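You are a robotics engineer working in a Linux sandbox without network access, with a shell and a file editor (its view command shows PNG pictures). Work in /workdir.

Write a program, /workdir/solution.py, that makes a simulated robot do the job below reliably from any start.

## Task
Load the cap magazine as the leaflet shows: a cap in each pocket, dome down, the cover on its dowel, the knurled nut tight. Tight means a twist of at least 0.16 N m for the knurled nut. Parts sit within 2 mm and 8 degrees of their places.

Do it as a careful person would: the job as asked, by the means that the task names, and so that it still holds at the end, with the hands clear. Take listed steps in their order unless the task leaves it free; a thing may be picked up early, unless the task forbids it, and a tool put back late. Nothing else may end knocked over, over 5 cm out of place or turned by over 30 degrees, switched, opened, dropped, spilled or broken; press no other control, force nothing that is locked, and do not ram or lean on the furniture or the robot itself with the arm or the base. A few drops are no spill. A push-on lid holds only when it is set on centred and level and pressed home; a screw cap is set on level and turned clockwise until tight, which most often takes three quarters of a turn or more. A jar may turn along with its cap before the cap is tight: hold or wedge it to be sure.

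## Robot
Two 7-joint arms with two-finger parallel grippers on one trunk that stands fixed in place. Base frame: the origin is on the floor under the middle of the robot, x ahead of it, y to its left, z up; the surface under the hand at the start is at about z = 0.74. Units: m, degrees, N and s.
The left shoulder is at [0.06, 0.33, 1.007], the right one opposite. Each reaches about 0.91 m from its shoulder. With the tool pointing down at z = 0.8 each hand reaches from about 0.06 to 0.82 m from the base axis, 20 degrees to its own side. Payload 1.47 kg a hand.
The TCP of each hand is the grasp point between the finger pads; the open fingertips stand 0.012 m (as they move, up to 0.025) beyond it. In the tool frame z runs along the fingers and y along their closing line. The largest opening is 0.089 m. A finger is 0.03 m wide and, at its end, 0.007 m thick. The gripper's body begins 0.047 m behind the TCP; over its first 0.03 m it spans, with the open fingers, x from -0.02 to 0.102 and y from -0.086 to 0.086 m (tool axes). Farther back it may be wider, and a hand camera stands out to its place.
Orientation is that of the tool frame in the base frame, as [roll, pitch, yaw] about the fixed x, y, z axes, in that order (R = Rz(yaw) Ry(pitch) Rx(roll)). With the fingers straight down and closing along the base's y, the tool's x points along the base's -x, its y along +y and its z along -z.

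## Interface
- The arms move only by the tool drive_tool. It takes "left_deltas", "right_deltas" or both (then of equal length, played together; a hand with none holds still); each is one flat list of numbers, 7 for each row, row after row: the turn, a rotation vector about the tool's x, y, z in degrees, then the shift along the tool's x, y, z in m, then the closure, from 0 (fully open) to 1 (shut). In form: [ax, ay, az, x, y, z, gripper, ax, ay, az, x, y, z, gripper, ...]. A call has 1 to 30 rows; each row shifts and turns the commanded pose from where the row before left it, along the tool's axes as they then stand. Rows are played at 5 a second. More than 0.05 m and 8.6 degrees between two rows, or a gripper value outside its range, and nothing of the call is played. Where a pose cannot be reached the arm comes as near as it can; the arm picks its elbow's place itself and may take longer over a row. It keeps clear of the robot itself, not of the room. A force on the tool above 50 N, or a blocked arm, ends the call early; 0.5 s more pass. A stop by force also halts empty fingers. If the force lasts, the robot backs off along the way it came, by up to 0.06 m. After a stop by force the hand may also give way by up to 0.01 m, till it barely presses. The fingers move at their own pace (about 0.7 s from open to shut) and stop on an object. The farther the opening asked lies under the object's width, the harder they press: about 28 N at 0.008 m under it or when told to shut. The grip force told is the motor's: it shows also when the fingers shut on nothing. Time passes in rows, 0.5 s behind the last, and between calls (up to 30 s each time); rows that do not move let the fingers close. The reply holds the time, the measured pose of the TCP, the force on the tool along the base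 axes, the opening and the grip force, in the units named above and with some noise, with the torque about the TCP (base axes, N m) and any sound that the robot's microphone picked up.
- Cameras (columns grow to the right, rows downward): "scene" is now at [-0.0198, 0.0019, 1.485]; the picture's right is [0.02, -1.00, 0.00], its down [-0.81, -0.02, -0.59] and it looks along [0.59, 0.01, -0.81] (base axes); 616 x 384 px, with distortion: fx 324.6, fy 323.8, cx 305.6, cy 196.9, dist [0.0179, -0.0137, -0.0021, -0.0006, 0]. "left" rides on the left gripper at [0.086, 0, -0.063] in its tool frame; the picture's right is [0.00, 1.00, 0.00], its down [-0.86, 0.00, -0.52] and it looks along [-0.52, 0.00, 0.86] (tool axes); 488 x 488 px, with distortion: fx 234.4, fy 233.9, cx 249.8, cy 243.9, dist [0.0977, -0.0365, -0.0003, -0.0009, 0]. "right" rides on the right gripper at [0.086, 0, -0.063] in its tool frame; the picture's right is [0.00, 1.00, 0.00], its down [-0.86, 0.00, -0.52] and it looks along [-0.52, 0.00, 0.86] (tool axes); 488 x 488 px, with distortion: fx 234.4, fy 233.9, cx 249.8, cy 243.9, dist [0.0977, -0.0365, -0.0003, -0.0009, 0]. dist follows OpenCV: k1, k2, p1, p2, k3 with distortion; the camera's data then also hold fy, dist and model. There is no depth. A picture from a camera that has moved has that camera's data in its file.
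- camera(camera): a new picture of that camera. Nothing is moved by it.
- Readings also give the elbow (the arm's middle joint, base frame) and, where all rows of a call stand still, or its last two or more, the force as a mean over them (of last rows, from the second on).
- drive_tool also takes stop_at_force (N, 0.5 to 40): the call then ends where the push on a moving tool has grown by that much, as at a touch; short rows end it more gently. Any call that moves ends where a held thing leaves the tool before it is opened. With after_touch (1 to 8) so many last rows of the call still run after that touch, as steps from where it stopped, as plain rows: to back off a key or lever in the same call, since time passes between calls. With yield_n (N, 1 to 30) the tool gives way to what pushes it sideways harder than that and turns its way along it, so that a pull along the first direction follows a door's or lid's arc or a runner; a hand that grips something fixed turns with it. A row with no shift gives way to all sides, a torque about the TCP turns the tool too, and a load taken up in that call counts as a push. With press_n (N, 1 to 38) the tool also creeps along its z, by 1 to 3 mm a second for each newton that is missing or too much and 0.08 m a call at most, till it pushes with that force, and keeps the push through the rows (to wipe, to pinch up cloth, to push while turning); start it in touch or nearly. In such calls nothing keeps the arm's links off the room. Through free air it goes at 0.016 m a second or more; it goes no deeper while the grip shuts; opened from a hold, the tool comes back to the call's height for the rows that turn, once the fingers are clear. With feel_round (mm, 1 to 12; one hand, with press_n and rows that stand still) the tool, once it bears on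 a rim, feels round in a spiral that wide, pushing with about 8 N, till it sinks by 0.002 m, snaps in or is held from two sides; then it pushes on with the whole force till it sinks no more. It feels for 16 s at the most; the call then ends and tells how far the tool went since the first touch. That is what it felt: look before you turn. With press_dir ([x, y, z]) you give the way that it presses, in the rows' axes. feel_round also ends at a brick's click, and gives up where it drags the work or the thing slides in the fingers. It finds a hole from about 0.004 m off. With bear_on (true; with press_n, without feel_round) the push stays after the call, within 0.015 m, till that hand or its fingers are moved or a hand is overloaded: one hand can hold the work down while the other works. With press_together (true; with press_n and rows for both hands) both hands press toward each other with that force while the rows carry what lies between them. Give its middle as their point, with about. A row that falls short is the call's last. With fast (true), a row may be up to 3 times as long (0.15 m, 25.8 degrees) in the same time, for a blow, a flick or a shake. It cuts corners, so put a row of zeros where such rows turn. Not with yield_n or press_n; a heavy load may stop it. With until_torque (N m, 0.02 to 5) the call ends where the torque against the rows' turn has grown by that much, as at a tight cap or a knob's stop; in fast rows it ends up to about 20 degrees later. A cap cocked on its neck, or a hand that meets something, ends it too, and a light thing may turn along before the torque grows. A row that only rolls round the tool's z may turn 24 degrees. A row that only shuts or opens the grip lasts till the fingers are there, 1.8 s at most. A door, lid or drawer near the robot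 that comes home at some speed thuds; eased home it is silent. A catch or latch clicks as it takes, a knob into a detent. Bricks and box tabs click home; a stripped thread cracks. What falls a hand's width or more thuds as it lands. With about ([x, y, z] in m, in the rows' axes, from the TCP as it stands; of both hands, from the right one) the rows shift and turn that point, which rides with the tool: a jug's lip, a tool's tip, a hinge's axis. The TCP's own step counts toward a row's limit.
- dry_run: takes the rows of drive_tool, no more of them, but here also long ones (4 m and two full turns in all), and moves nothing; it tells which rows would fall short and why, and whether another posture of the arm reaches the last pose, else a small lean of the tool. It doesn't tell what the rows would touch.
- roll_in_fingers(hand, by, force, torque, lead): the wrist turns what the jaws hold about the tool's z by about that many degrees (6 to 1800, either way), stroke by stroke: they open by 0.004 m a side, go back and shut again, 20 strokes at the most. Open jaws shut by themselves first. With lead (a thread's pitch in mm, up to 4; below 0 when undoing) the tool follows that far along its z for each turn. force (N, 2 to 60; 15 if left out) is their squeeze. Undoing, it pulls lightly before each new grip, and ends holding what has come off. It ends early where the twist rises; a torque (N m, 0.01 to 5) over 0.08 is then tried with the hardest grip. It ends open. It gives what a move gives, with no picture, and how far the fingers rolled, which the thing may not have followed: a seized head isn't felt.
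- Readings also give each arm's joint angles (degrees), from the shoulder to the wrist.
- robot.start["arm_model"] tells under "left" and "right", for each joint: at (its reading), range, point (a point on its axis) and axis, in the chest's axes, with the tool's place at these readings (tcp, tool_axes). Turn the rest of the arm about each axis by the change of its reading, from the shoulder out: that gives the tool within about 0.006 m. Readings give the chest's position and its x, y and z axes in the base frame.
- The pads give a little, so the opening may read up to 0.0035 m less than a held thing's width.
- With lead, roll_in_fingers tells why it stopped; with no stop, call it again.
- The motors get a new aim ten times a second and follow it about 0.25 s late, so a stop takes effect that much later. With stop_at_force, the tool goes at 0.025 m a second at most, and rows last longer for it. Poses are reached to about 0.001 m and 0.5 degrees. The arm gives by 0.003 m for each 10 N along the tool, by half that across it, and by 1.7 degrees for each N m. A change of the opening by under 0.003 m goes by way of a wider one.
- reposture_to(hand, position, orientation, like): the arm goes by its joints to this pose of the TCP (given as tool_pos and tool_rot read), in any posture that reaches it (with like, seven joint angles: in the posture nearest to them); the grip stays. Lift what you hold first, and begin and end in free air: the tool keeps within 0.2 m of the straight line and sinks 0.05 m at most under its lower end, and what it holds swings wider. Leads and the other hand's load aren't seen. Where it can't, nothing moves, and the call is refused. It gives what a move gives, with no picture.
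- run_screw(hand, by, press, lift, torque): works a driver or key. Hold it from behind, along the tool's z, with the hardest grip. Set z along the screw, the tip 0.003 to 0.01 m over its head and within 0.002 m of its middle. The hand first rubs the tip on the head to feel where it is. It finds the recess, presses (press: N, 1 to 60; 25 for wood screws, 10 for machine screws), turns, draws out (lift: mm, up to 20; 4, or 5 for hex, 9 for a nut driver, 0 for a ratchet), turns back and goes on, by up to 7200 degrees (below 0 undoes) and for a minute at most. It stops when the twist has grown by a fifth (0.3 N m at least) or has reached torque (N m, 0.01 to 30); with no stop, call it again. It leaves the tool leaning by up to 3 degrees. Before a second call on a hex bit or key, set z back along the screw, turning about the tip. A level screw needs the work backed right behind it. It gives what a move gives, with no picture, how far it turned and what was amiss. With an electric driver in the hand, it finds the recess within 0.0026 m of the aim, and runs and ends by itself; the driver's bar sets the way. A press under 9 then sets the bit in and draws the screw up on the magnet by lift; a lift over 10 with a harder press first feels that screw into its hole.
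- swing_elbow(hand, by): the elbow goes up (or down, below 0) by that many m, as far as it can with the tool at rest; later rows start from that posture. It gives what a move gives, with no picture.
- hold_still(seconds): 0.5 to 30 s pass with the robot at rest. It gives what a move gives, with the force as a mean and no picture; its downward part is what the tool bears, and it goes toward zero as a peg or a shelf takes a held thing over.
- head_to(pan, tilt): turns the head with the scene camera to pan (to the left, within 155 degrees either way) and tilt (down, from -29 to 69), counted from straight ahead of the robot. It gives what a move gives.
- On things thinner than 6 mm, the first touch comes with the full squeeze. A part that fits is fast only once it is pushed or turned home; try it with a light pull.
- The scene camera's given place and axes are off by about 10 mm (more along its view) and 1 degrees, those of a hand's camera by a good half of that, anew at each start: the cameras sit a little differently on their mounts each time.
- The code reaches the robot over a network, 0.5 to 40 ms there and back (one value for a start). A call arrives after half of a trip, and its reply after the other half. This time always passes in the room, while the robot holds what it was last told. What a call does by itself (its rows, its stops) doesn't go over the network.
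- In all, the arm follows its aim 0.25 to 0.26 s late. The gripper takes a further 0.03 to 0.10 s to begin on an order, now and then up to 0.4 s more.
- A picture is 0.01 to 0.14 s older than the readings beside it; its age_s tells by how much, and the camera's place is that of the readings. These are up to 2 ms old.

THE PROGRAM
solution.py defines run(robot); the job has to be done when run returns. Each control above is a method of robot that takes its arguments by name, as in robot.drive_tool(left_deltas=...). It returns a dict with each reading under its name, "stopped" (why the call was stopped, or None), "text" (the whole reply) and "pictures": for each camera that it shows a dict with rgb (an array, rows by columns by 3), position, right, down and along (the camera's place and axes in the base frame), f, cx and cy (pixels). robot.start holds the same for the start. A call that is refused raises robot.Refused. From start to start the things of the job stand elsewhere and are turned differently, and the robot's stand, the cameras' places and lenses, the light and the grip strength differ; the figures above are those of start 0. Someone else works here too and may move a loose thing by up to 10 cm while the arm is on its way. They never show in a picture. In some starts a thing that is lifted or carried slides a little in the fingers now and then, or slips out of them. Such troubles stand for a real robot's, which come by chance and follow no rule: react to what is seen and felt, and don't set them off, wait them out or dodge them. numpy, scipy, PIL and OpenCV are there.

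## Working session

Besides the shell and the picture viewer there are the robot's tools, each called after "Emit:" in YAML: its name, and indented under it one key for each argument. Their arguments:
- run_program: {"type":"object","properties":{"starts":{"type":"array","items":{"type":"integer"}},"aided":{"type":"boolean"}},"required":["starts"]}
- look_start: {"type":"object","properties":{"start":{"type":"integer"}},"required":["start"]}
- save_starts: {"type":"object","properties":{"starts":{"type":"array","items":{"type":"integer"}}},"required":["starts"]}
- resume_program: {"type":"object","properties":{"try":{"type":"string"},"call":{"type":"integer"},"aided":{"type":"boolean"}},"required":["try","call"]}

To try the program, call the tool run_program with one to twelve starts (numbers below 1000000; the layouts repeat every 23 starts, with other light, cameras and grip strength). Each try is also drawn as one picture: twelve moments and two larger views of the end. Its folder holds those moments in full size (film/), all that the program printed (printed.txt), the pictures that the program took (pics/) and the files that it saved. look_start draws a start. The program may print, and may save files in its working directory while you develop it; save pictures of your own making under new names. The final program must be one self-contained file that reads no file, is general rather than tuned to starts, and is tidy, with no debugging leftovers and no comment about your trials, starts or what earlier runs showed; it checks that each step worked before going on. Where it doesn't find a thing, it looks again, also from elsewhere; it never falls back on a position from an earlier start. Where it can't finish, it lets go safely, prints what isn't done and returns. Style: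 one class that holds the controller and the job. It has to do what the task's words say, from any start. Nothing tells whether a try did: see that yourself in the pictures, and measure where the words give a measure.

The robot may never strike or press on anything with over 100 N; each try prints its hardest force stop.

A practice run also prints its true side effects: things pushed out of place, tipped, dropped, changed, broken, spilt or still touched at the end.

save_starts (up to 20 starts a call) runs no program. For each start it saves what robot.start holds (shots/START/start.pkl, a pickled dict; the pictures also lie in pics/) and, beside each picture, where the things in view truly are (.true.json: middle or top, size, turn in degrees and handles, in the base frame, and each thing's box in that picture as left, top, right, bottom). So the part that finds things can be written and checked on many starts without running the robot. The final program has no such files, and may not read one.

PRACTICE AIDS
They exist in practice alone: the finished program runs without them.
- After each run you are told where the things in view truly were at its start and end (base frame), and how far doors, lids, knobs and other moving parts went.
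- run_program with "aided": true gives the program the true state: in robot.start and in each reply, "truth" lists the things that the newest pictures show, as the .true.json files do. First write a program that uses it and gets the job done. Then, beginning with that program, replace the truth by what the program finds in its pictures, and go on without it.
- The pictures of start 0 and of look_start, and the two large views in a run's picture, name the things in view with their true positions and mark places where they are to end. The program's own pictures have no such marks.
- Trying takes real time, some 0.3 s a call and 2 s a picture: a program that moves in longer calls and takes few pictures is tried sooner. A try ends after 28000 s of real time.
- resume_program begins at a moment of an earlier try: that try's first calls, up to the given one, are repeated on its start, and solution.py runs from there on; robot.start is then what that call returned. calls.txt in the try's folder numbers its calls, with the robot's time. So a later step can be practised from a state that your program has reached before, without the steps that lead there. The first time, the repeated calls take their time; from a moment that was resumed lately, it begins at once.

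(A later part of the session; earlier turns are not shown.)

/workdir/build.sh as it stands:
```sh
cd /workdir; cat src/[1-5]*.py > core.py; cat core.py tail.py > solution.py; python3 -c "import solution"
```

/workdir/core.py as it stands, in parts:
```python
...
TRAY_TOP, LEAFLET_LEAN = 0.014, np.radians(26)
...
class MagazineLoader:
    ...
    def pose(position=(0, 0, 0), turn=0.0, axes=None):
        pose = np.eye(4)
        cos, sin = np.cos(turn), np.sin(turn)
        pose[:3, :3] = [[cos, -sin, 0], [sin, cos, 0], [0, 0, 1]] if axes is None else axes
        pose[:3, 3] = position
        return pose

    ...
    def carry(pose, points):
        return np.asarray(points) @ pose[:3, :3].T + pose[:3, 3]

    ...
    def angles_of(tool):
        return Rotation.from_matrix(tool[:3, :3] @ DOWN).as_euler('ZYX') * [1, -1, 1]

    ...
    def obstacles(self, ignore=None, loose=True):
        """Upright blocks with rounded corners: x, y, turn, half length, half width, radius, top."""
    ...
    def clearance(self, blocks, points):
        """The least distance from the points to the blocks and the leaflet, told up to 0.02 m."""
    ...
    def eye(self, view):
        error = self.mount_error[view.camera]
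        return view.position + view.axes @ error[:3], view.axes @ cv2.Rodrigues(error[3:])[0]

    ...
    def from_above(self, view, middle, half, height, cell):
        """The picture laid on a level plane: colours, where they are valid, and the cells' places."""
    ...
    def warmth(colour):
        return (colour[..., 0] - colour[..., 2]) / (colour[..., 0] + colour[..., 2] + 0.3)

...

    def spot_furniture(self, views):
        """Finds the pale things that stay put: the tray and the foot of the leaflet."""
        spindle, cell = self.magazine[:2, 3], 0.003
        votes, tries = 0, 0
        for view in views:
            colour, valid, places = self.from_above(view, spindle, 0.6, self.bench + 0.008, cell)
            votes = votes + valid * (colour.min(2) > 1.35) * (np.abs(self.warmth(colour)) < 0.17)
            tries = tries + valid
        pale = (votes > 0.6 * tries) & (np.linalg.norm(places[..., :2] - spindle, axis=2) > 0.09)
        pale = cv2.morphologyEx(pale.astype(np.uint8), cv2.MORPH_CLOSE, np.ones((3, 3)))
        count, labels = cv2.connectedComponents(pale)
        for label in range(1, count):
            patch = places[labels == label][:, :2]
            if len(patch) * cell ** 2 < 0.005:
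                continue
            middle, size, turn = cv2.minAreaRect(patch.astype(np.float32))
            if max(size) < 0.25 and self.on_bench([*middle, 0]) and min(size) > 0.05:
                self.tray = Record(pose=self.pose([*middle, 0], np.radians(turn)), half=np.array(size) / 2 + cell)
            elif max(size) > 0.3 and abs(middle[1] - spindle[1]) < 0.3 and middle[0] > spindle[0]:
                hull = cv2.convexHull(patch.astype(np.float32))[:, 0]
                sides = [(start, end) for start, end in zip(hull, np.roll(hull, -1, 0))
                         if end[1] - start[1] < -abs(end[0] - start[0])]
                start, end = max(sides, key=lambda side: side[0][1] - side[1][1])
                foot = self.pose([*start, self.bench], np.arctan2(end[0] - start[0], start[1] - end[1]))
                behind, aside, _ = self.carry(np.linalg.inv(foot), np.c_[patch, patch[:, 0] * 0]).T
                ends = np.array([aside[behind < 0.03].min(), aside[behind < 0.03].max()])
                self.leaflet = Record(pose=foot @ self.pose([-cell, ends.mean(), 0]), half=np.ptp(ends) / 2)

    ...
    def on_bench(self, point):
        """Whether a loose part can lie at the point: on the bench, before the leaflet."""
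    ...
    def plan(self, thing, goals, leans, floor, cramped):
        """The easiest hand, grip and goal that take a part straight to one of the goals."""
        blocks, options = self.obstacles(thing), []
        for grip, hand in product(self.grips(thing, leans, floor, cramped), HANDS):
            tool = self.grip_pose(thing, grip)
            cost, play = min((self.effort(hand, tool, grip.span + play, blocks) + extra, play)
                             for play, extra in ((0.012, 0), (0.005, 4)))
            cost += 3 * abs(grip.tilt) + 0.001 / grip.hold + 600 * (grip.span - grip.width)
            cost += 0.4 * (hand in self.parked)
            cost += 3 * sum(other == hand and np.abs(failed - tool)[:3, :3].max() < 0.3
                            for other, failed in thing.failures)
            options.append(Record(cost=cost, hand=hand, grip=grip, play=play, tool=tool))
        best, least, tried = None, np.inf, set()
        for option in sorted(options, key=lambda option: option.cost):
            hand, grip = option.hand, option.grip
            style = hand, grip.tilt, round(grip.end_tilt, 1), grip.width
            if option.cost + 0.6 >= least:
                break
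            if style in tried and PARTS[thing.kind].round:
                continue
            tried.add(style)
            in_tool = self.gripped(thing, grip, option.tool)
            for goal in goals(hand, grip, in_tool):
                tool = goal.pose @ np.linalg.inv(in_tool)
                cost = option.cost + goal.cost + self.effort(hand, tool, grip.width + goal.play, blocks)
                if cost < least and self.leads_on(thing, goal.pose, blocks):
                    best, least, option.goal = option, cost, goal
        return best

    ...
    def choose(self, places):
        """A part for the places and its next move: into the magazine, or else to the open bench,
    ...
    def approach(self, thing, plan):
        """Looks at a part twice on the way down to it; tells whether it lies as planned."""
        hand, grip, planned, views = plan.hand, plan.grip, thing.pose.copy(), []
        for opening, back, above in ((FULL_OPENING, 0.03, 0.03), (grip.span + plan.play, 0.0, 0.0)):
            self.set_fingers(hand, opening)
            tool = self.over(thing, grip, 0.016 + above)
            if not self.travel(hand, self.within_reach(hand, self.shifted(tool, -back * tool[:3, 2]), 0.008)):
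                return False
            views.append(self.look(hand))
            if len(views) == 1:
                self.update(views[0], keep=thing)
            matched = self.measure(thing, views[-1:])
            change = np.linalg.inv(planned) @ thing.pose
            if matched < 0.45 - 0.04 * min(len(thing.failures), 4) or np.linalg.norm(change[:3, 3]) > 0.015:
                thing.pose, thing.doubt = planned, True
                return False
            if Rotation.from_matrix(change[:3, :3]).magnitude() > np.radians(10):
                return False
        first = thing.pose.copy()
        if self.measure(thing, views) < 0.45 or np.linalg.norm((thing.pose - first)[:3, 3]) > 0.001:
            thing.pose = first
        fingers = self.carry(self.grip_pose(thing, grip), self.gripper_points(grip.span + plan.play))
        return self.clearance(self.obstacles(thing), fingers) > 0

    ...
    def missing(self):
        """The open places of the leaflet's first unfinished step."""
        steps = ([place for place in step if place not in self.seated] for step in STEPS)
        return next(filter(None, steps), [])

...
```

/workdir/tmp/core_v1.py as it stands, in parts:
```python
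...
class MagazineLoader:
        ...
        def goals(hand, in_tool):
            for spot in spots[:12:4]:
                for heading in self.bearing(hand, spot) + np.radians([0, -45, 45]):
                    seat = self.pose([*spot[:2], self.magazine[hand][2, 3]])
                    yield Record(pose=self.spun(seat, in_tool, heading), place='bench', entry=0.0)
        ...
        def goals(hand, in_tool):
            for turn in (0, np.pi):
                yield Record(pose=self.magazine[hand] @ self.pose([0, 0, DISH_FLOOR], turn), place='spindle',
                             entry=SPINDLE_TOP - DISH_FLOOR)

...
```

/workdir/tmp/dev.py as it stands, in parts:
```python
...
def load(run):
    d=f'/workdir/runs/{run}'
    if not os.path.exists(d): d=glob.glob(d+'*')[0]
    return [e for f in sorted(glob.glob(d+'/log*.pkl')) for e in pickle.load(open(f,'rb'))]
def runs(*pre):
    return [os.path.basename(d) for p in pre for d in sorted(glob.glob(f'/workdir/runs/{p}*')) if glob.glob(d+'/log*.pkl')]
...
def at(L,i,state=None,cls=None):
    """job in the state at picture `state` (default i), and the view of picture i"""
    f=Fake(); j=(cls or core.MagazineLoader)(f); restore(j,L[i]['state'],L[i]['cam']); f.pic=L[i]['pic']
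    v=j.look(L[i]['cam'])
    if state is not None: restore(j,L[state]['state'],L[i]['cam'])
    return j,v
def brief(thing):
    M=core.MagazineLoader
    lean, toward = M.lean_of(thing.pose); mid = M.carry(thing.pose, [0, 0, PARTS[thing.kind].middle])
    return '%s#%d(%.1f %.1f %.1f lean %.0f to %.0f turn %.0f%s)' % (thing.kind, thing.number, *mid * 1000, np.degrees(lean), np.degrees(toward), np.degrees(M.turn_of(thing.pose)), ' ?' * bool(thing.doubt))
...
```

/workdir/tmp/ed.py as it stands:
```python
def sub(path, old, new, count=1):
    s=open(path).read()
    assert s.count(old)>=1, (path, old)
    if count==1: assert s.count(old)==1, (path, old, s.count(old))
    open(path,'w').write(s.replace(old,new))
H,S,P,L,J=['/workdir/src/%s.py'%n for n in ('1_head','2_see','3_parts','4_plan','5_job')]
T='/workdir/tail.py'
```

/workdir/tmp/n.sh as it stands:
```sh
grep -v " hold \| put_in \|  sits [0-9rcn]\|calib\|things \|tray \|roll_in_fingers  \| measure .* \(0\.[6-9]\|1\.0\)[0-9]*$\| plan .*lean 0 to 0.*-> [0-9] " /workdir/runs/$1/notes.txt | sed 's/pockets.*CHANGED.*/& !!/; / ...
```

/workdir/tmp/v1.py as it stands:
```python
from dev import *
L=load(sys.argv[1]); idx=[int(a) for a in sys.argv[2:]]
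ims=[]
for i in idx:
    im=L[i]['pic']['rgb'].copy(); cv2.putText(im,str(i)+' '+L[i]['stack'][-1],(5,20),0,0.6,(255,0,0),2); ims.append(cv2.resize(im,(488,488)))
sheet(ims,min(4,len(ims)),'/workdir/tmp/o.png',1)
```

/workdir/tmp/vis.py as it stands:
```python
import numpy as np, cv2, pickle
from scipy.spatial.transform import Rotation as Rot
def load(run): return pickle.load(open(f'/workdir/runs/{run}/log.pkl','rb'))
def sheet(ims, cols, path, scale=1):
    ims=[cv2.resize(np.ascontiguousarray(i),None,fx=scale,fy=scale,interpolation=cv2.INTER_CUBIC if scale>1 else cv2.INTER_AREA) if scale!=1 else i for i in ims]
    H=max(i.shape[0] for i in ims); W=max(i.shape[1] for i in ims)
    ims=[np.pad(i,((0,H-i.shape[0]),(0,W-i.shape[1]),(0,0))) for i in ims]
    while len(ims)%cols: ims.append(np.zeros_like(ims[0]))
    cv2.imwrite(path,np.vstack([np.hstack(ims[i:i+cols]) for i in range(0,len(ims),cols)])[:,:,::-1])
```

View /workdir/tmp/o2.png

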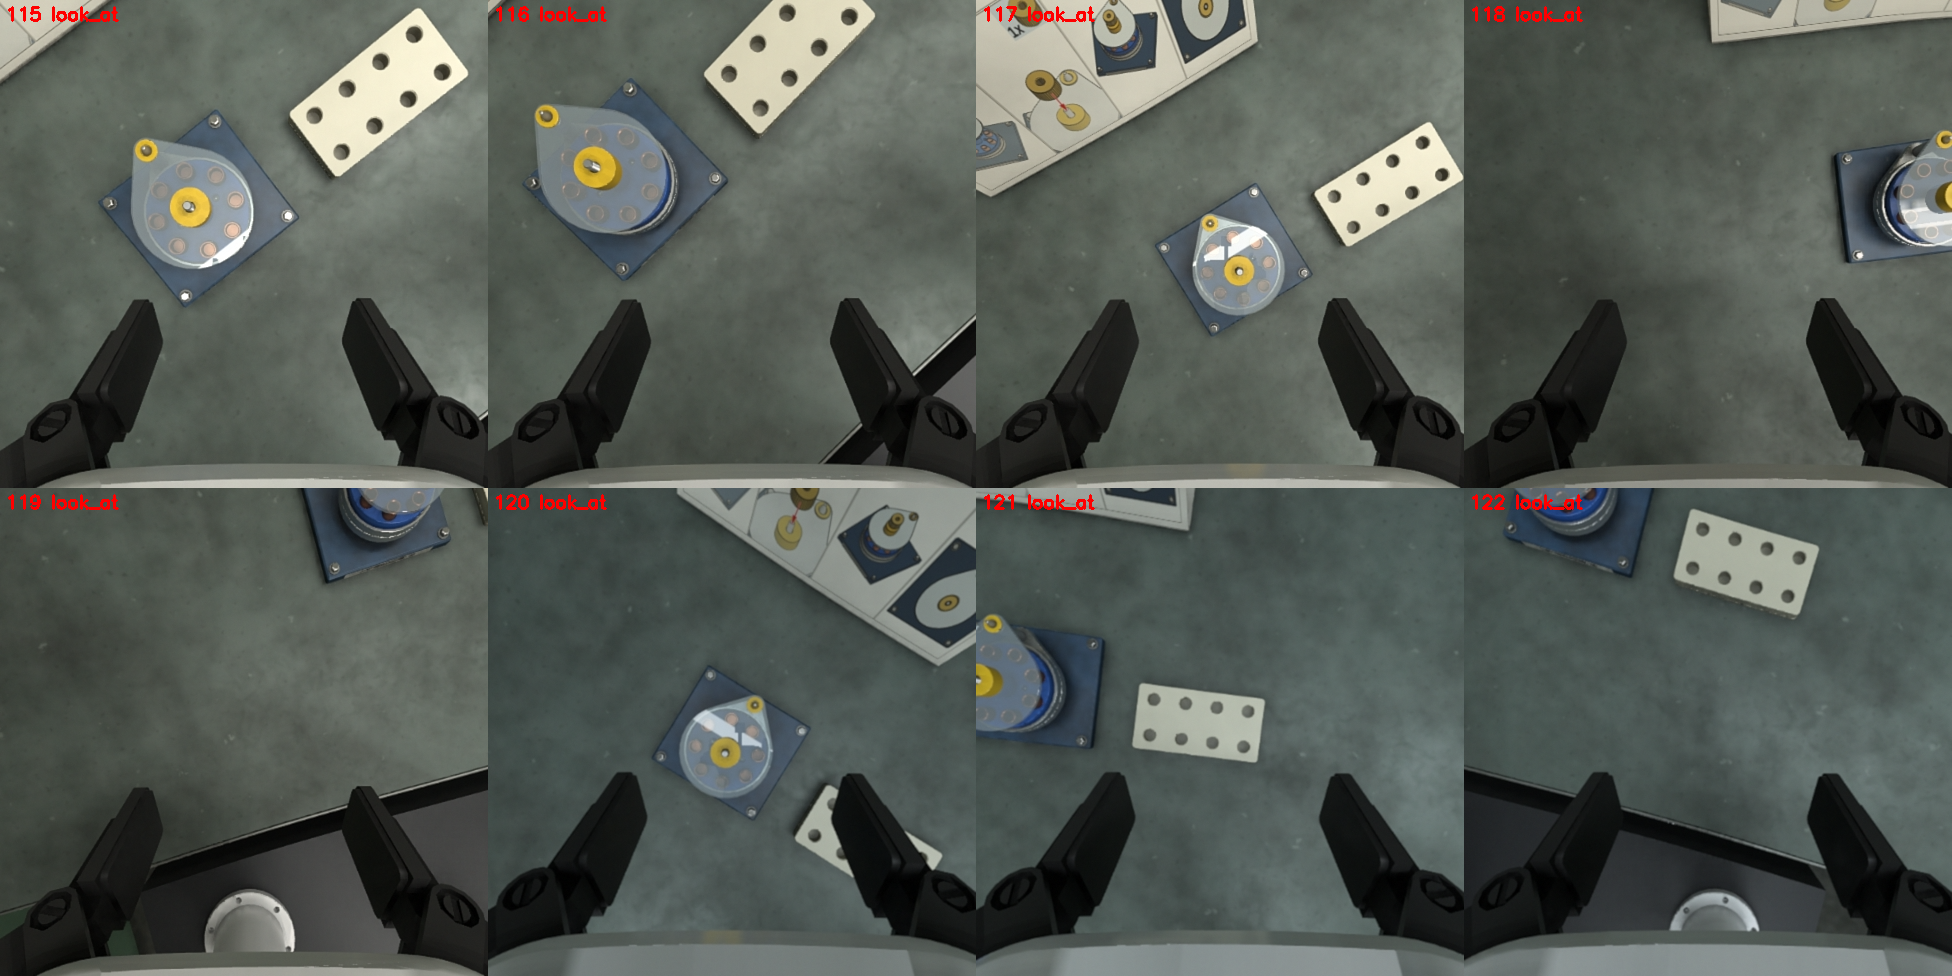

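View /workdir/tmp/o.png

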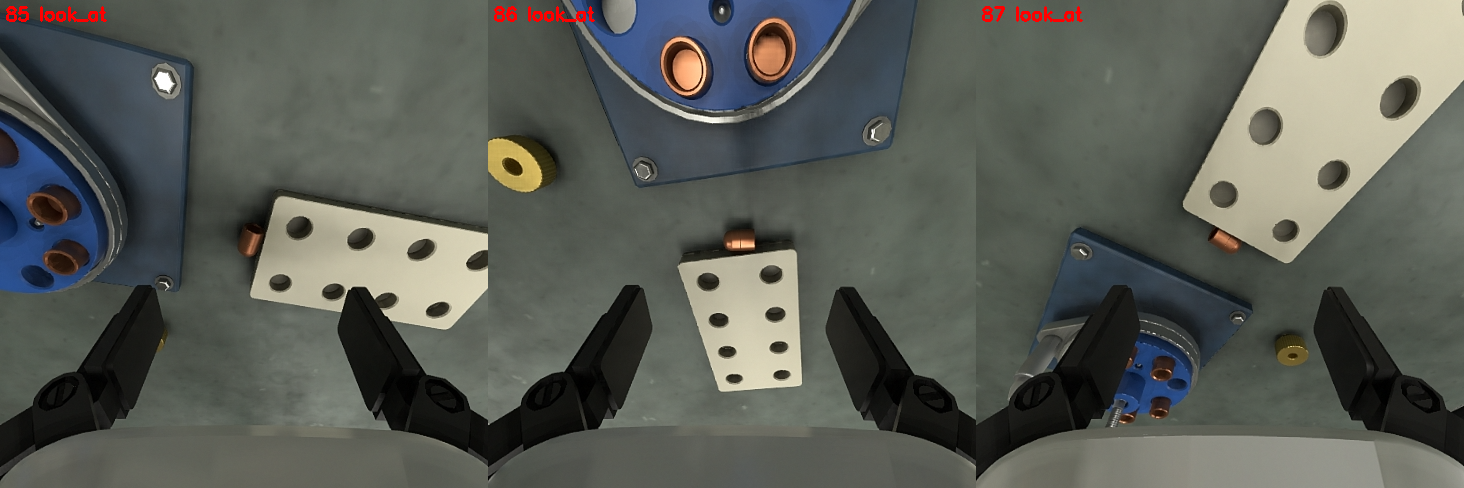

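```bash
cd /workdir/tmp; cat > t1.py <<'EOF'
from dev import *
for run in runs(*sys.argv[1:]):
    L=load(run); idx=[i for i in range(30) if 'survey' in L[i]['stack']][:6]; last=idx[-1]+1
    j,_=at(L,last); views=[at(L,i)[1] for i in idx]
    out=[]
    for h,cell,share in ((0.014,0.002,0.6),(0.014,0.001,0.6),(0.014,0.001,0.9)):
        votes=tries=0
        for view in views:
            colour, valid, places = j.from_above(view, j.tray.pose[:2,3], 0.12, j.bench + h, cell)
            votes = votes + valid * (colour.min(2) > 1.35) * (np.abs(j.warmth(colour)) < 0.17); tries = tries + valid
        pale=(votes>share*tries).astype(np.uint8); pale=cv2.morphologyEx(pale, cv2.MORPH_CLOSE, np.ones((3, 3)))
        n,lab,st,_=cv2.connectedComponentsWithStats(pale); k=1+st[1:,4].argmax()
        middle,size,turn=cv2.minAreaRect(places[lab==k][:,:2].astype(np.float32))
        rel=j.carry(np.linalg.inv(j.magazine),[*middle,0])[:2]
        out.append('%s %s %5.1f'%((rel*1000).round(1),(np.sort(size)*500).round(1),(turn+45)%90-45))
    print(run,(np.sort(j.tray.half)*1000).round(1),' | '.join(out))
EOF
python3 t1.py 018 020
```

```text
018_start0 [48.  88.5] [ -14.7 -229.5] [45. 87.]   0.0 | [ -15.2 -230. ] [45.5 87.5]   0.0 | [ -14.7 -230.5] [45. 87.]   0.0
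018_start1 [48.  88.5] [ -14.6 -229.5] [45. 87.]   0.0 | [ -14.1 -230. ] [45.5 87.5]   0.0 | [ -14.6 -230. ] [45.  86.5]   0.0
018_start10 [48.  91.5] [ -14.1 -229.5] [45. 88.]   0.0 | [ -14.1 -230. ] [46.  88.5]   0.0 | [ -14.1 -231. ] [45.  87.5]   0.0
018_start14 [48.  91.5] [ -14.6 -229.5] [45. 88.]   0.0 | [ -15.1 -229.5] [45.5 88. ]   0.0 | [ -15.6 -230.5] [45. 87.]   0.0
018_start15 [48.  88.5] [ -14.3 -230.5] [45. 86.]   0.0 | [ -14.8 -230.5] [45.5 87. ]   0.0 | [ -14.3 -230.5] [45. 87.]   0.0
018_start2 [48.  88.5] [ -14.  -229.5] [45. 87.]   0.0 | [ -14.5 -230. ] [45.5 87.5]   0.0 | [ -14.5 -230.5] [44.5 87. ]   0.0
018_start4 [48. 96.] [ -14.9 -235. ] [46. 91.]   0.0 | [ -14.9 -231. ] [46. 88.]   0.0 | [ -14.4 -230.5] [45.5 87.5]   0.0
018_start5 [48.  91.5] [ -14.6 -230.5] [45. 87.]   0.0 | [ -14.6 -230. ] [45.  87.5]   0.0 | [ -14.1 -230.5] [44.5 87. ]   0.0
018_start7 [48.  88.5] [ -15.7 -231.4] [45. 87.]   0.0 | [ -15.2 -230.9] [45.5 87.5]   0.0 | [ -15.7 -229.9] [45.  86.5]   0.0
018_start8 [48. 90.] [ -13.9 -230. ] [45. 87.]   0.0 | [ -14.4 -230.5] [45.5 87.5]   0.0 | [ -14.9 -230.5] [45.  87.5]   0.0
020_start0 [48.  88.5] [ -14.8 -229.4] [45. 87.]   0.0 | [ -14.3 -229.9] [45.5 87.5]   0.0 | [ -14.8 -230.4] [45. 87.]   0.0
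020_start12 [48. 90.] [ -14. -230.] [45. 87.]   0.0 | [ -14. -230.] [46. 88.]   0.0 | [ -14.  -230.5] [45.  87.5]   0.0
020_start14 [48.  91.5] [ -14.8 -230.5] [45. 87.]   0.0 | [ -15.3 -229.9] [45.5 87.5]   0.0 | [ -15.8 -230.4] [45. 87.]   0.0
020_start4 [51.  94.5] [ -14.2 -232.5] [46. 90.]   0.0 | [ -14.7 -230.5] [46.5 88. ]   0.0 | [ -14.7 -231. ] [45.5 87.5]   0.0
020_start6 [48.  88.5] [ -13.8 -230.5] [45. 88.]   0.0 | [ -14.3 -230.5] [45.5 88. ]   0.0 | [ -13.8 -231. ] [45.  87.5]   0.0
020_start9 [48.  91.5] [ -13.6 -230.5] [45. 87.]   0.0 | [ -14.1 -230.5] [45.5 88. ]   0.0 | [ -13.6 -230.5] [45. 87.]   0.0
```

```bash
cd /workdir; python3 - <<'EOF'
import sys; sys.path.insert(0,'tmp')
from ed import *
s=open(S).read()
a=s.index("    def spot_furniture(self, views):")
b=s.index("            elif max(size) > 0.3 and")
s=s[:a]+'''    def pale_patches(self, views, middle, half, height, cell):
        """The large pale patches that most pictures agree on, each as points of a level plane."""
        votes, tries = 0, 0
        for view in views:
            colour, valid, places = self.from_above(view, middle, half, self.bench + height, cell)
            votes = votes + valid * (colour.min(2) > 1.35) * (np.abs(self.warmth(colour)) < 0.17)
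            tries = tries + valid
        pale = (votes > 0.6 * tries) & (np.linalg.norm(places[..., :2] - self.magazine[:2, 3], axis=2) > 0.09)
        pale = cv2.morphologyEx(pale.astype(np.uint8), cv2.MORPH_CLOSE, np.ones((3, 3)))
        _, labels = cv2.connectedComponents(pale)
        large = np.flatnonzero(np.bincount(labels.ravel())[1:] * cell ** 2 > 0.005) + 1
        return [places[labels == label][:, :2].astype(np.float32) for label in large]

    def spot_furniture(self, views):
        """Finds the pale things that stay put: the tray and the foot of the leaflet."""
        spindle, cell = self.magazine[:2, 3], 0.003
        for patch in self.pale_patches(views, spindle, 0.6, 0.008, cell):
            middle, size, turn = cv2.minAreaRect(patch)
            if max(size) < 0.25 and self.on_bench([*middle, 0]) and min(size) > 0.05:
                top = max(self.pale_patches(views, middle, 0.13, TRAY_TOP, 0.001), key=len, default=patch)
                middle, size, turn = cv2.minAreaRect(top)
                self.tray = Record(pose=self.pose([*middle, 0], np.radians(turn)), half=np.array(size) / 2)
'''+s[b:]
open(S,'w').write(s)
sub(S,"hull = cv2.convexHull(patch.astype(np.float32))[:, 0]","hull = cv2.convexHull(patch)[:, 0]")
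sub(L,'''        """The easiest hand, grip and goal that take a part straight to one of the goals."""
        blocks, options = self.obstacles(thing), []
''','''        """The easiest hand, grip and goal that take a part straight to one of the goals. Each time
        that there was none, the fingers may go a little nearer to what is in the way."""
        slack = 0.001 * min(3, sum(hand is None for hand, _ in thing.failures))
        blocks, options = self.obstacles(thing) - [0, 0, 0, 0, 0, slack, slack], []
''')
sub(L,"play=play, tool=tool))","play=play, slack=slack, tool=tool))")
sub(J,"return self.clearance(self.obstacles(thing), fingers) > 0","return self.clearance(self.obstacles(thing), fingers) > -plan.slack")
EOF
sh build.sh; cd tmp; cat > t2.py <<'EOF'
from dev import *
for run in runs(*sys.argv[1:]):
    L=load(run); idx=[i for i in range(30) if 'survey' in L[i]['stack']][:6]; last=idx[-1]+1
    j,_=at(L,last); views=[at(L,i)[1] for i in idx]; old=j.leaflet; j.leaflet=None
    j.spot_furniture(views)
    print(run,(j.carry(np.linalg.inv(j.magazine),j.tray.pose[:3,3])[:2]*1000).round(1),j.tray.half*1000,np.abs(j.leaflet.pose-old.pose).max().round(5))
    if run=='020_start14':
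        k,_=at(L,88); k.tray=j.tray
        for n in range(3):
            t=[t for t in k.loose.values() if t.kind=='cap'][0]; t.failures=[(None,np.eye(4))]*n
            t,p=k.choose(k.missing()); print(brief(t),p and (p.hand,np.degrees([k.angles_of(p.tool)[0],p.grip.tilt,p.grip.end_tilt]).round(),np.array(p.grip.at)*1000,p.grip.span,p.play,p.cost,p.grip.hold))
EOF
python3 t2.py 020; for s in 4 12 6 9; do echo == $s; sh n.sh 020_start$s | grep -v "update new\|pockets$\|plan \|put_down\|DROPPED"; done
```

```text
020_start0 [ -14.3 -229.9] [87.5 45.5] 0.0
020_start12 [ -14. -230.] [88. 46.] 0.0
020_start14 [ -15.3 -229.9] [87.5 45.5] 0.0
cap#14(564.8 -233.8 748.6 lean 90 to -6 turn -96 ?) ('right', array([84.,  0.,  0.]), array([-12.5  ,  -0.   ,  23.693]), 0.023, 0.012, np.float64(2.968310408885474), np.float64(0.0012499999999977065))
cap#14(564.8 -233.8 748.6 lean 90 to -6 turn -96 ?) ('right', array([ -6., -25.,  65.]), array([-0.5  ,  0.   , 24.741]), 0.016, 0.012, np.float64(8.566165505592474), np.float64(0.0011073890720425803))
cap#14(564.8 -233.8 748.6 lean 90 to -6 turn -96 ?) ('right', array([ -6., -25.,  65.]), array([-0.5  ,  0.   , 24.741]), 0.016, 0.012, np.float64(5.566165505592474), np.float64(0.0011073890720425803))
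020_start4 [ -14.7 -230.5] [46.5 88. ] 0.0
020_start6 [ -14.3 -230.5] [88.  45.5] 0.0
020_start9 [ -14.1 -230.5] [88.  45.5] 0.0
== 4
73 26 117.1 reply drive_tool stopped in row 12 (left hand): the force on the tool changed by as much as was asked {} 10
74 26 120.4 reply drive_tool stopped in row 2 (left hand): it sank and bears again, or is held from two sides {'the left tool went since the first touch': [0.0007, -0.001
75 26 121.7 reply drive_tool stopped in row 4 (left hand): the force on the tool changed by as much as was asked {} 10
76 26 131.6 reply drive_tool stopped in row 2 (left hand): it sank and bears again, or is held from two sides {'the left tool went since the first touch': [-0.0002, 0.000
77 26 133.4 reply drive_tool stopped in row 5 (left hand): the force on the tool changed by as much as was asked {} 10
78 26 136.3 PUT FAILED rotor [-0.033  0.838 59.323] 0.0279
84 26 143.4 reply drive_tool stopped in row 4 (left hand): the force on the tool changed by as much as was asked {} 3
93 29 157.8 orient rotor#1(553.3 241.0 752.5 lean 0 to 0 turn 25 ?) 0.94
135 37 214.0 PUT FAILED 1 [-37.385  43.031  37.533] 0.0001
146 42 231.7 orient cap#12(527.3 145.5 748.5 lean 90 to 174 turn 84 ?) 0.85
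164 46 268.9 PUT FAILED 6 [-77.187 -22.116  38.826] 0.0
175 51 285.6 orient nut#13(667.1 -150.6 750.5 lean 0 to 0 turn -1 ?) 0.82
181 54 300.2 orient cap#14(493.6 -27.1 748.5 lean 90 to -115 turn -25 ?) 0.97
221 62 362.4 reply drive_tool stopped in row 5 (right hand): the held thing left the tool {} 25
221 62 362.4 PUT FAILED 6 [  87.128 -345.847   -3.233] 0.0
232 67 378.1 orient cap#15(678.7 -310.5 748.5 lean 90 to 81 turn -9 ?) 0.99
243 70 410.3 measure 1 cap#8(647.4 -276.2 752.6 lean 0 to 0 turn 0) 0.54
274 75 447.4 reply drive_tool stopped in row 8 (right hand): the held thing left the tool {} 
274 75 447.4 PUT FAILED 7 [ -62.836 -298.273    5.619] 0.0001
285 80 463.4 orient cap#16(534.9 -345.7 748.5 lean 90 to 72 turn -18 ?) 0.99
401 100 628.1 reply drive_tool stopped in row 4 (right hand): the force on the tool changed by as much as was asked {} 5
403 100 630.1 PICK FAILED cap#14(493.8 -27.4 748.4 lean 90 to -117 turn -27 ?) 0.0204
410 103 643.0 orient cap#14(493.6 -27.2 748.5 lean 90 to -115 turn -25 ?) 0.94
425 107 676.2 reply drive_tool stopped in row 4 (left hand): the force on the tool changed by as much as was asked {} 5
427 107 678.2 PICK FAILED cap#14(493.5 -27.6 748.5 lean 90 to -117 turn -27 ?) 0.0205
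434 110 693.2 orient cap#14(493.5 -27.1 748.5 lean 90 to -116 turn -26 ?) 0.97
502 125 801.5 orient cap#17(538.3 -335.3 748.5 lean 90 to 73 turn -17 ?) 1.0
560 135 888.9 reply drive_tool stopped in row 4 (right hand): the force on the tool changed by as much as was asked {} 5
562 135 890.9 PICK FAILED cap#14(493.6 -27.4 748.4 lean 90 to -117 turn -27 ?) 0.0205
569 138 903.8 orient cap#14(494.6 -27.4 748.5 lean 90 to -112 turn -22 ?) 0.95
595 143 956.3 measure 1 cap#14(439.6 -39.6 752.5 lean 0 to 0 turn -180) 0.0
595 143 956.3 PICK FAILED cap#14(439.6 -39.6 752.5 lean 0 to 0 turn -180 ?) 0.0888
603 146 976.5 orient cap#14(425.5 -56.1 748.5 lean 90 to -131 turn -41 ?) 0.97
609 149 989.5 orient cap#18(425.4 -56.0 748.5 lean 90 to -131 turn -41 ?) 0.97
632 153 1032.2 reply drive_tool stopped in row 4 (left hand): the force on the tool changed by as much as was asked {} 3
673 161 1090.3 PUT FAILED cover [ 41.368 116.056  -3.761] 0.0002
684 166 1109.9 orient cover#19(611.1 172.6 756.9 lean 8 to 97 turn 5 ?) 0.9
718 174 1163.6 PUT FAILED nut [  50.696 -108.999  -27.702] 0.0003
729 179 1179.8 orient nut#20(623.5 -62.2 750.5 lean 0 to 0 turn -2 ?) 0.93
739 181 1196.2 PUT FAILED nut [  49.497 -112.77   -54.968] 0.0216
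750 186 1213.9 orient nut#21(675.5 -79.2 748.5 lean 180 to 0 turn -91 ?) 0.87
769 188 1241.0 reply drive_tool stopped in row 4 (right hand): the force on the tool changed by as much as was asked {} 3
803 192 1289.0 PUT FAILED nut [-77.    -29.216 -10.361] 0.0001
814 197 1304.7 orient nut#22(404.2 30.1 748.5 lean 180 to 0 turn 85 ?) 0.87
831 199 1331.4 reply drive_tool stopped in row 4 (right hand): the force on the tool changed by as much as was asked {} 3
869 204 1531.9 reply roll_in_fingers the twist at the wrist rose to the torque asked for {'fingers rolled': 183.0, 'strokes': 4} 
== 12
67 25 112.0 PUT FAILED rotor [-24.936  30.382  74.113] 0.0
78 30 130.0 orient rotor#12(540.6 200.0 762.5 lean 13 to 130 turn -9 ?) 0.86
106 37 169.8 measure 1 cap#2(728.3 213.4 751.8 lean 0 to 0 turn 0) 0.54
189 50 273.7 reply drive_tool stopped in row 9 (left hand): the held thing left the tool {} 
189 50 273.7 PUT FAILED 0 [-33.57    2.912  68.709] 0.0001
200 55 290.7 orient cap#13(519.3 112.8 751.8 lean 0 to 0 turn 24 ?) 0.97
217 59 320.1 PUT FAILED 0 [-56.61  -23.22   68.862] 0.0002
228 64 337.6 orient cap#14(604.3 91.9 799.4 lean 0 to 0 turn 6 ?) 0.7
245 68 368.8 PUT FAILED 0 [-47.319   2.583  68.31 ] 0.0001
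256 73 386.4 orient cap#15(520.2 352.0 747.7 lean 90 to -134 turn -44 ?) 0.98
262 76 403.2 measure 1 cap#7(655.1 -256.5 751.8 lean 0 to 0 turn 0) 0.45
262 76 403.2 PICK FAILED cap#7(654.6 -257.0 751.8 lean 0 to 0 turn 0 ?) 0.0887
272 79 427.5 orient cap#7(654.5 -256.2 751.8 lean 0 to 0 turn 38 ?) 0.81
301 85 475.0  NOT SEATED 0 [ 0.1    0.635  3.594 -0.004] 0.57
308 88 489.3 orient cap#7(659.1 114.9 786.2 lean 18 to -15 turn -51 ?) 0.69
308 88 489.3 CLAIMED sits 0 [ 0.116 -0.4   -0.234 -0.011] 0.73
448 112 676.8 PUT FAILED cover [ 16.948 102.665   7.791] 0.0
459 117 693.6 orient cover#16(642.6 205.9 756.9 lean 13 to 106 turn 3 ?) 0.55
465 120 706.2 orient cover#17(642.7 208.2 765.3 lean 18 to 78 turn 1 ?) 0.85
471 123 718.8 orient cover#18(642.6 205.9 757.1 lean 13 to 105 turn 3 ?) 0.53
534 133 798.5 PUT FAILED nut [ 2.588 15.701 19.414] 0.0003
545 138 814.7 orient nut#19(668.9 278.9 747.8 lean 180 to 0 turn -108 ?) 0.87
605 144 902.0 PUT FAILED nut [ 0.998 22.761 20.941] 0.0
616 149 919.4 orient nut#20(628.0 133.9 821.0 lean 47 to 84 turn 4 ?) 0.86
658 154 1128.7 reply roll_in_fingers the twist at the wrist rose to the torque asked for {'fingers rolled': 183.0, 'strokes': 4} 
== 6
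63 25 107.7 PUT FAILED rotor [-26.007  79.014  27.225] 0.0
74 30 126.2 orient rotor#12(586.7 181.1 760.8 lean 10 to 50 turn -26 ?) 0.9
80 33 138.2 orient cap#13(540.0 152.4 744.5 lean 149 to 81 turn -56 ?) 0.53
112 42 195.2 orient cap#14(540.7 154.3 748.3 lean 90 to 66 turn -24 ?) 1.0
129 44 224.6 PUT FAILED 6 [72.141 79.252 37.83 ] 0.0
142 49 251.5 orient cap#15(743.1 92.6 751.3 lean 180 to 0 turn -101 ?) 0.99
161 53 289.3 PUT FAILED 6 [ 64.48  -18.829  38.429] 0.0001
172 58 307.6 orient cap#16(691.5 14.3 758.6 lean 90 to 157 turn 67 ?) 0.94
365 88 575.1 reply drive_tool stopped in row 4 (left hand): the force on the tool changed by as much as was asked {} 3
490 106 754.4 PUT FAILED cover [28.88  42.511 43.078] 0.0002
501 111 773.2 orient cover#17(645.5 158.6 757.4 lean 9 to 96 turn 6 ?) 0.95
507 114 785.7 orient nut#18(661.6 219.2 750.3 lean 0 to 0 turn 17 ?) 0.76
536 121 825.2 measure 1 nut#18(662.4 228.5 750.3 lean 0 to 0 turn 17) 0.36
536 121 825.2 PICK FAILED nut#18(661.6 219.2 750.3 lean 0 to 0 turn 17 ?) 0.0888
542 124 835.3 orient nut#18(661.8 227.6 753.4 lean 42 to 87 turn 14 ?) 0.79
572 128 881.3 reply drive_tool stopped in row 4 (left hand): the held thing left the tool {} 
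574 128 883.5 PUT FAILED nut [ 13.838 134.842 -44.384] 0.0
585 133 898.9 orient nut#19(637.3 200.8 750.3 lean 0 to 0 turn -2 ?) 1.0
600 135 919.3 PUT FAILED nut [ 4.812 51.893  0.946] 0.0001
605 137 924.7 SEARCH nut
617 143 948.5 orient nut#20(855.5 474.1 755.2 lean 90 to 137 turn 47 ?) 0.79
627 145 967.7 PUT DOWN FAILED nut#20(855.5 474.3 755.4 lean 90 to 137 turn 47)
638 150 986.6 orient nut#21(836.5 438.2 755.3 lean 90 to 97 turn 7 ?) 0.82
663 157 1021.0 orient nut#22(835.2 437.5 755.3 lean 90 to 98 turn 8 ?) 0.79
728 164 1243.8 reply roll_in_fingers the twist at the wrist rose to the torque asked for {'fingers rolled': 135.0, 'strokes': 3} 
== 9
64 25 116.3 PUT FAILED rotor [-13.118  21.719  56.31 ] 0.0
75 30 134.2 orient rotor#12(608.9 -11.8 796.1 lean 9 to 108 turn 1 ?) 0.89
114 38 195.8 PUT FAILED 1 [-25.861 -67.429  56.056] 0.0
139 44 234.6 PUT FAILED 6 [ 33.352 -11.493  36.884] 0.0001
150 49 251.6 orient cap#13(675.0 -103.4 763.0 lean 25 to -68 turn 10 ?) 0.97
187 57 304.4 reply drive_tool stopped in row 12 (right hand): the held thing left the tool {} 
187 57 304.4 PUT FAILED 7 [-1.111  2.412 40.046] 0.0
198 62 323.4 orient cap#14(716.0 -165.4 748.3 lean 90 to -30 turn 60 ?) 0.99
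204 65 338.0 orient cap#15(491.7 -251.2 752.3 lean 0 to 0 turn 12 ?) 0.76
210 68 352.1 orient cap#16(509.6 -260.5 748.3 lean 90 to -45 turn 45 ?) 0.79
330 89 506.3 reply drive_tool stopped in row 2 (right hand): it sank and bears again, or is held from two sides {'the right tool went since the first touch': [-0.003, -0.
355 92 534.3 reply drive_tool stopped in row 5 (right hand): the force on the tool changed by as much as was asked {} 3
461 108 677.9 PUT FAILED cover [-4.109 13.31  38.986] 0.0
472 113 699.2 orient cover#17(616.9 83.2 756.3 lean 7 to 98 turn -0 ?) 0.91
516 121 762.4 PUT FAILED nut [-35.941  14.229  14.432] 0.0
527 126 778.9 orient nut#18(588.4 -36.0 817.9 lean 0 to 0 turn 14 ?) 0.91
542 128 798.4 PUT FAILED nut [-34.046  12.889  13.597] 0.0
553 133 814.4 orient nut#19(591.0 -31.8 817.9 lean 0 to 0 turn 1 ?) 0.89
575 136 990.7 reply roll_in_fingers the twist at the wrist rose to the torque asked for {'fingers rolled': 184.0, 'strokes': 4} 
```

```bash
cd /workdir/tmp; sed -n 5,28p ../runs/020_start4/notes.txt | cut -c1-260; echo; grep -n "cap#14" ../runs/020_start4/notes.txt | cut -c1-230; python3 v1.py 020_start4 98 99 100 101
```

```text
50 23 88.8 plan rotor#1(565.6 213.7 752.2 lean 0 to 0 turn 14) left [-15.   0.   0.] at [ 0.    -0.    19.772] span 0.028 play 0.012 -> rotor [0.574 0.05 ] cost 0.9 cpu 0.3
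63 25 107.1 DROPPED ON PURPOSE rotor [-2.067 18.442 90.125]
67 26 110.3 hold rotor [-0.255 -1.092  1.49   6.365 38.003] 0.17 
73 26 117.1 reply drive_tool stopped in row 12 (left hand): the force on the tool changed by as much as was asked; the commanded pose now l {} 10
74 26 120.4 reply drive_tool stopped in row 2 (left hand): it sank and bears again, or is held from two sides; the commanded pose is now th {'the left tool went since the first touch': [0.0007, -0.0014, -0.0054]} 
75 26 121.7 reply drive_tool stopped in row 4 (left hand): the force on the tool changed by as much as was asked; the commanded pose now li {} 10
76 26 131.6 reply drive_tool stopped in row 2 (left hand): it sank and bears again, or is held from two sides; the commanded pose is now th {'the left tool went since the first touch': [-0.0002, 0.0001, -0.0058]} 
77 26 133.4 reply drive_tool stopped in row 5 (left hand): the force on the tool changed by as much as was asked; the commanded pose now li {} 10
78 26 136.3 PUT FAILED rotor [-0.033  0.838 59.323] 0.0279
84 26 143.4 reply drive_tool stopped in row 4 (left hand): the force on the tool changed by as much as was asked; the commanded pose now li {} 3
86 26 146.5 put_down rotor#1(560.2 239.8 757.0 lean 0 to 0 turn 18 ?)
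93 29 157.8 orient rotor#1(553.3 241.0 752.5 lean 0 to 0 turn 25 ?) 0.94
93 29 157.8 plan rotor#1(553.3 241.0 752.5 lean 0 to 0 turn 25) left [15.  0. -0.] at [ 0.    -0.    19.772] span 0.028 play 0.012 -> rotor [0.574 0.05 ] cost 0.9 cpu 0.3
104 32 173.7 hold rotor [ 0.326 -0.476 -0.377 -9.696  0.743] 0.74 adopted
110 32 182.2 put_in rotor [-0.18  -0.134 -0.257] 0.0278
113 33 185.7  sits rotor [ 0.248  0.097 -0.301 14.85 ] 0.93
118 35 194.1 pockets 0:- z-0.3 m0.24 | 1:- z-1.7 m0.35 | 2:- z-1.1 m0.12 | 3:- z1.5 m0.19 | 4:- z-5.0 m0.29 | 5:- z-1.9 m0.34 | 6:- z0.1 m0.31 | 7:- z-8.8 m0.57
118 35 194.1 plan cap#2(704.1 -11.2 752.5 lean 0 to 0 turn 0) left [-45.  12.  12.] at [-4.5   -0.    25.491] span 0.016 play 0.012 -> 1 [0.589 0.087] cost 2.3 cpu 0.5
133 37 212.2 DROPPED ON PURPOSE cap [-22.543  79.38   73.975]
135 37 214.0 PUT FAILED 1 [-37.385  43.031  37.533] 0.0001
138 38 217.3 update new ['cap#12(526.6 145.8 752.5 lean 0 to 0 turn 0 ?)'] gone []
140 39 220.2 update new [] gone ['nut#6(667.4 -149.8 750.5 lean 0 to 0 turn 0)']
146 42 231.7 orient cap#12(527.3 145.5 748.5 lean 90 to 174 turn 84 ?) 0.85
150 44 243.5 pockets 0:- z0.2 m0.29 | 1:- z-2.5 m0.33 | 2:- z-1.4 m0.15 | 3:- z0.8 m0.17 | 4:- z-4.9 m0.30 | 5:- z-2.2 m0.38 | 6:- z0.1 m0.31 | 7:- z-8.8 m0.57

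33:167 47 272.2 update new ['cap#14(493.8 -27.1 752.5 lean 0 to 0 turn 0 ?)'] gone []
35:181 54 300.2 orient cap#14(493.6 -27.1 748.5 lean 90 to -115 turn -25 ?) 0.97
80:393 98 618.1 plan cap#14(493.6 -27.1 748.5 lean 90 to -115 turn -25) right [65. 45. 45.] at [-7.5    0.    22.991] span 0.016 play 0.005 -> bench [0.44 0.  ] cost 15.3 cpu 0.2
81:396 99 622.6 measure 1 cap#14(493.8 -27.1 748.5 lean 90 to -117 turn -27) 0.98
82:399 100 625.6 measure 1 cap#14(493.8 -27.5 748.4 lean 90 to -117 turn -27) 0.98
83:399 100 625.6 measure 2 cap#14(493.8 -27.4 748.4 lean 90 to -117 turn -27) 0.95
85:403 100 630.1 PICK FAILED cap#14(493.8 -27.4 748.4 lean 90 to -117 turn -27 ?) 0.0204
86:410 103 643.0 orient cap#14(493.6 -27.2 748.5 lean 90 to -115 turn -25 ?) 0.94
88:417 105 663.3 plan cap#14(493.6 -27.2 748.5 lean 90 to -115 turn -25) left [65. 45. 45.] at [-7.5    0.    22.991] span 0.016 play 0.005 -> bench [ 0.44 -0.04] cost 15.4 cpu 0.1
89:419 106 669.9 measure 1 cap#14(493.7 -27.2 748.5 lean 90 to -116 turn -26) 1.0
90:422 107 673.0 measure 1 cap#14(493.5 -27.8 748.5 lean 90 to -116 turn -26) 1.0
91:422 107 673.0 measure 2 cap#14(493.5 -27.6 748.5 lean 90 to -117 turn -27) 0.98
93:427 107 678.2 PICK FAILED cap#14(493.5 -27.6 748.5 lean 90 to -117 turn -27 ?) 0.0205
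94:434 110 693.2 orient cap#14(493.5 -27.1 748.5 lean 90 to -116 turn -26 ?) 0.97
121:551 133 877.9 plan cap#14(493.5 -27.1 748.5 lean 90 to -116 turn -26) right [64. 45. 45.] at [-7.5   -0.    22.991] span 0.016 play 0.005 -> bench [0.44 0.  ] cost 17.2 cpu 0.2
122:554 134 882.6 measure 1 cap#14(493.8 -27.1 748.4 lean 90 to -117 turn -27) 0.98
123:557 135 885.7 measure 1 cap#14(493.5 -27.6 748.4 lean 90 to -117 turn -27) 1.0
124:557 135 885.7 measure 2 cap#14(493.6 -27.4 748.4 lean 90 to -117 turn -27) 0.95
126:562 135 890.9 PICK FAILED cap#14(493.6 -27.4 748.4 lean 90 to -117 turn -27 ?) 0.0205
127:569 138 903.8 orient cap#14(494.6 -27.4 748.5 lean 90 to -112 turn -22 ?) 0.95
129:575 140 923.1 plan cap#14(494.6 -27.4 748.5 lean 90 to -112 turn -22) left [-142.  -25.   65.] at [-0.5   -0.355 24.991] span 0.023 play 0.012 -> bench [ 0.44 -0.04] cost 8.6 cpu 0.3
130:577 141 926.8 measure 1 cap#14(494.4 -27.0 748.5 lean 90 to -113 turn -23) 0.9
131:580 142 929.7 measure 1 cap#14(494.3 -27.1 748.4 lean 90 to -113 turn -23) 0.92
132:580 142 929.7 measure 2 cap#14(494.5 -27.0 748.4 lean 90 to -113 turn -23) 0.89
133:592 142 949.4 put_down cap#14(439.6 -39.6 752.5 lean 0 to 0 turn -180)
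134:592 142 949.4 plan cap#14(439.6 -39.6 752.5 lean 0 to 0 turn -180) left [-45.   0.   0.] at [ 0.     0.    23.241] span 0.016 play 0.012 -> 4 [0.538 0.035] cost 1.0 cpu 0.4
136:595 143 956.3 measure 1 cap#14(439.6 -39.6 752.5 lean 0 to 0 turn -180) 0.0
137:595 143 956.3 PICK FAILED cap#14(439.6 -39.6 752.5 lean 0 to 0 turn -180 ?) 0.0888
138:603 146 976.5 orient cap#14(425.5 -56.1 748.5 lean 90 to -131 turn -41 ?) 0.97
```

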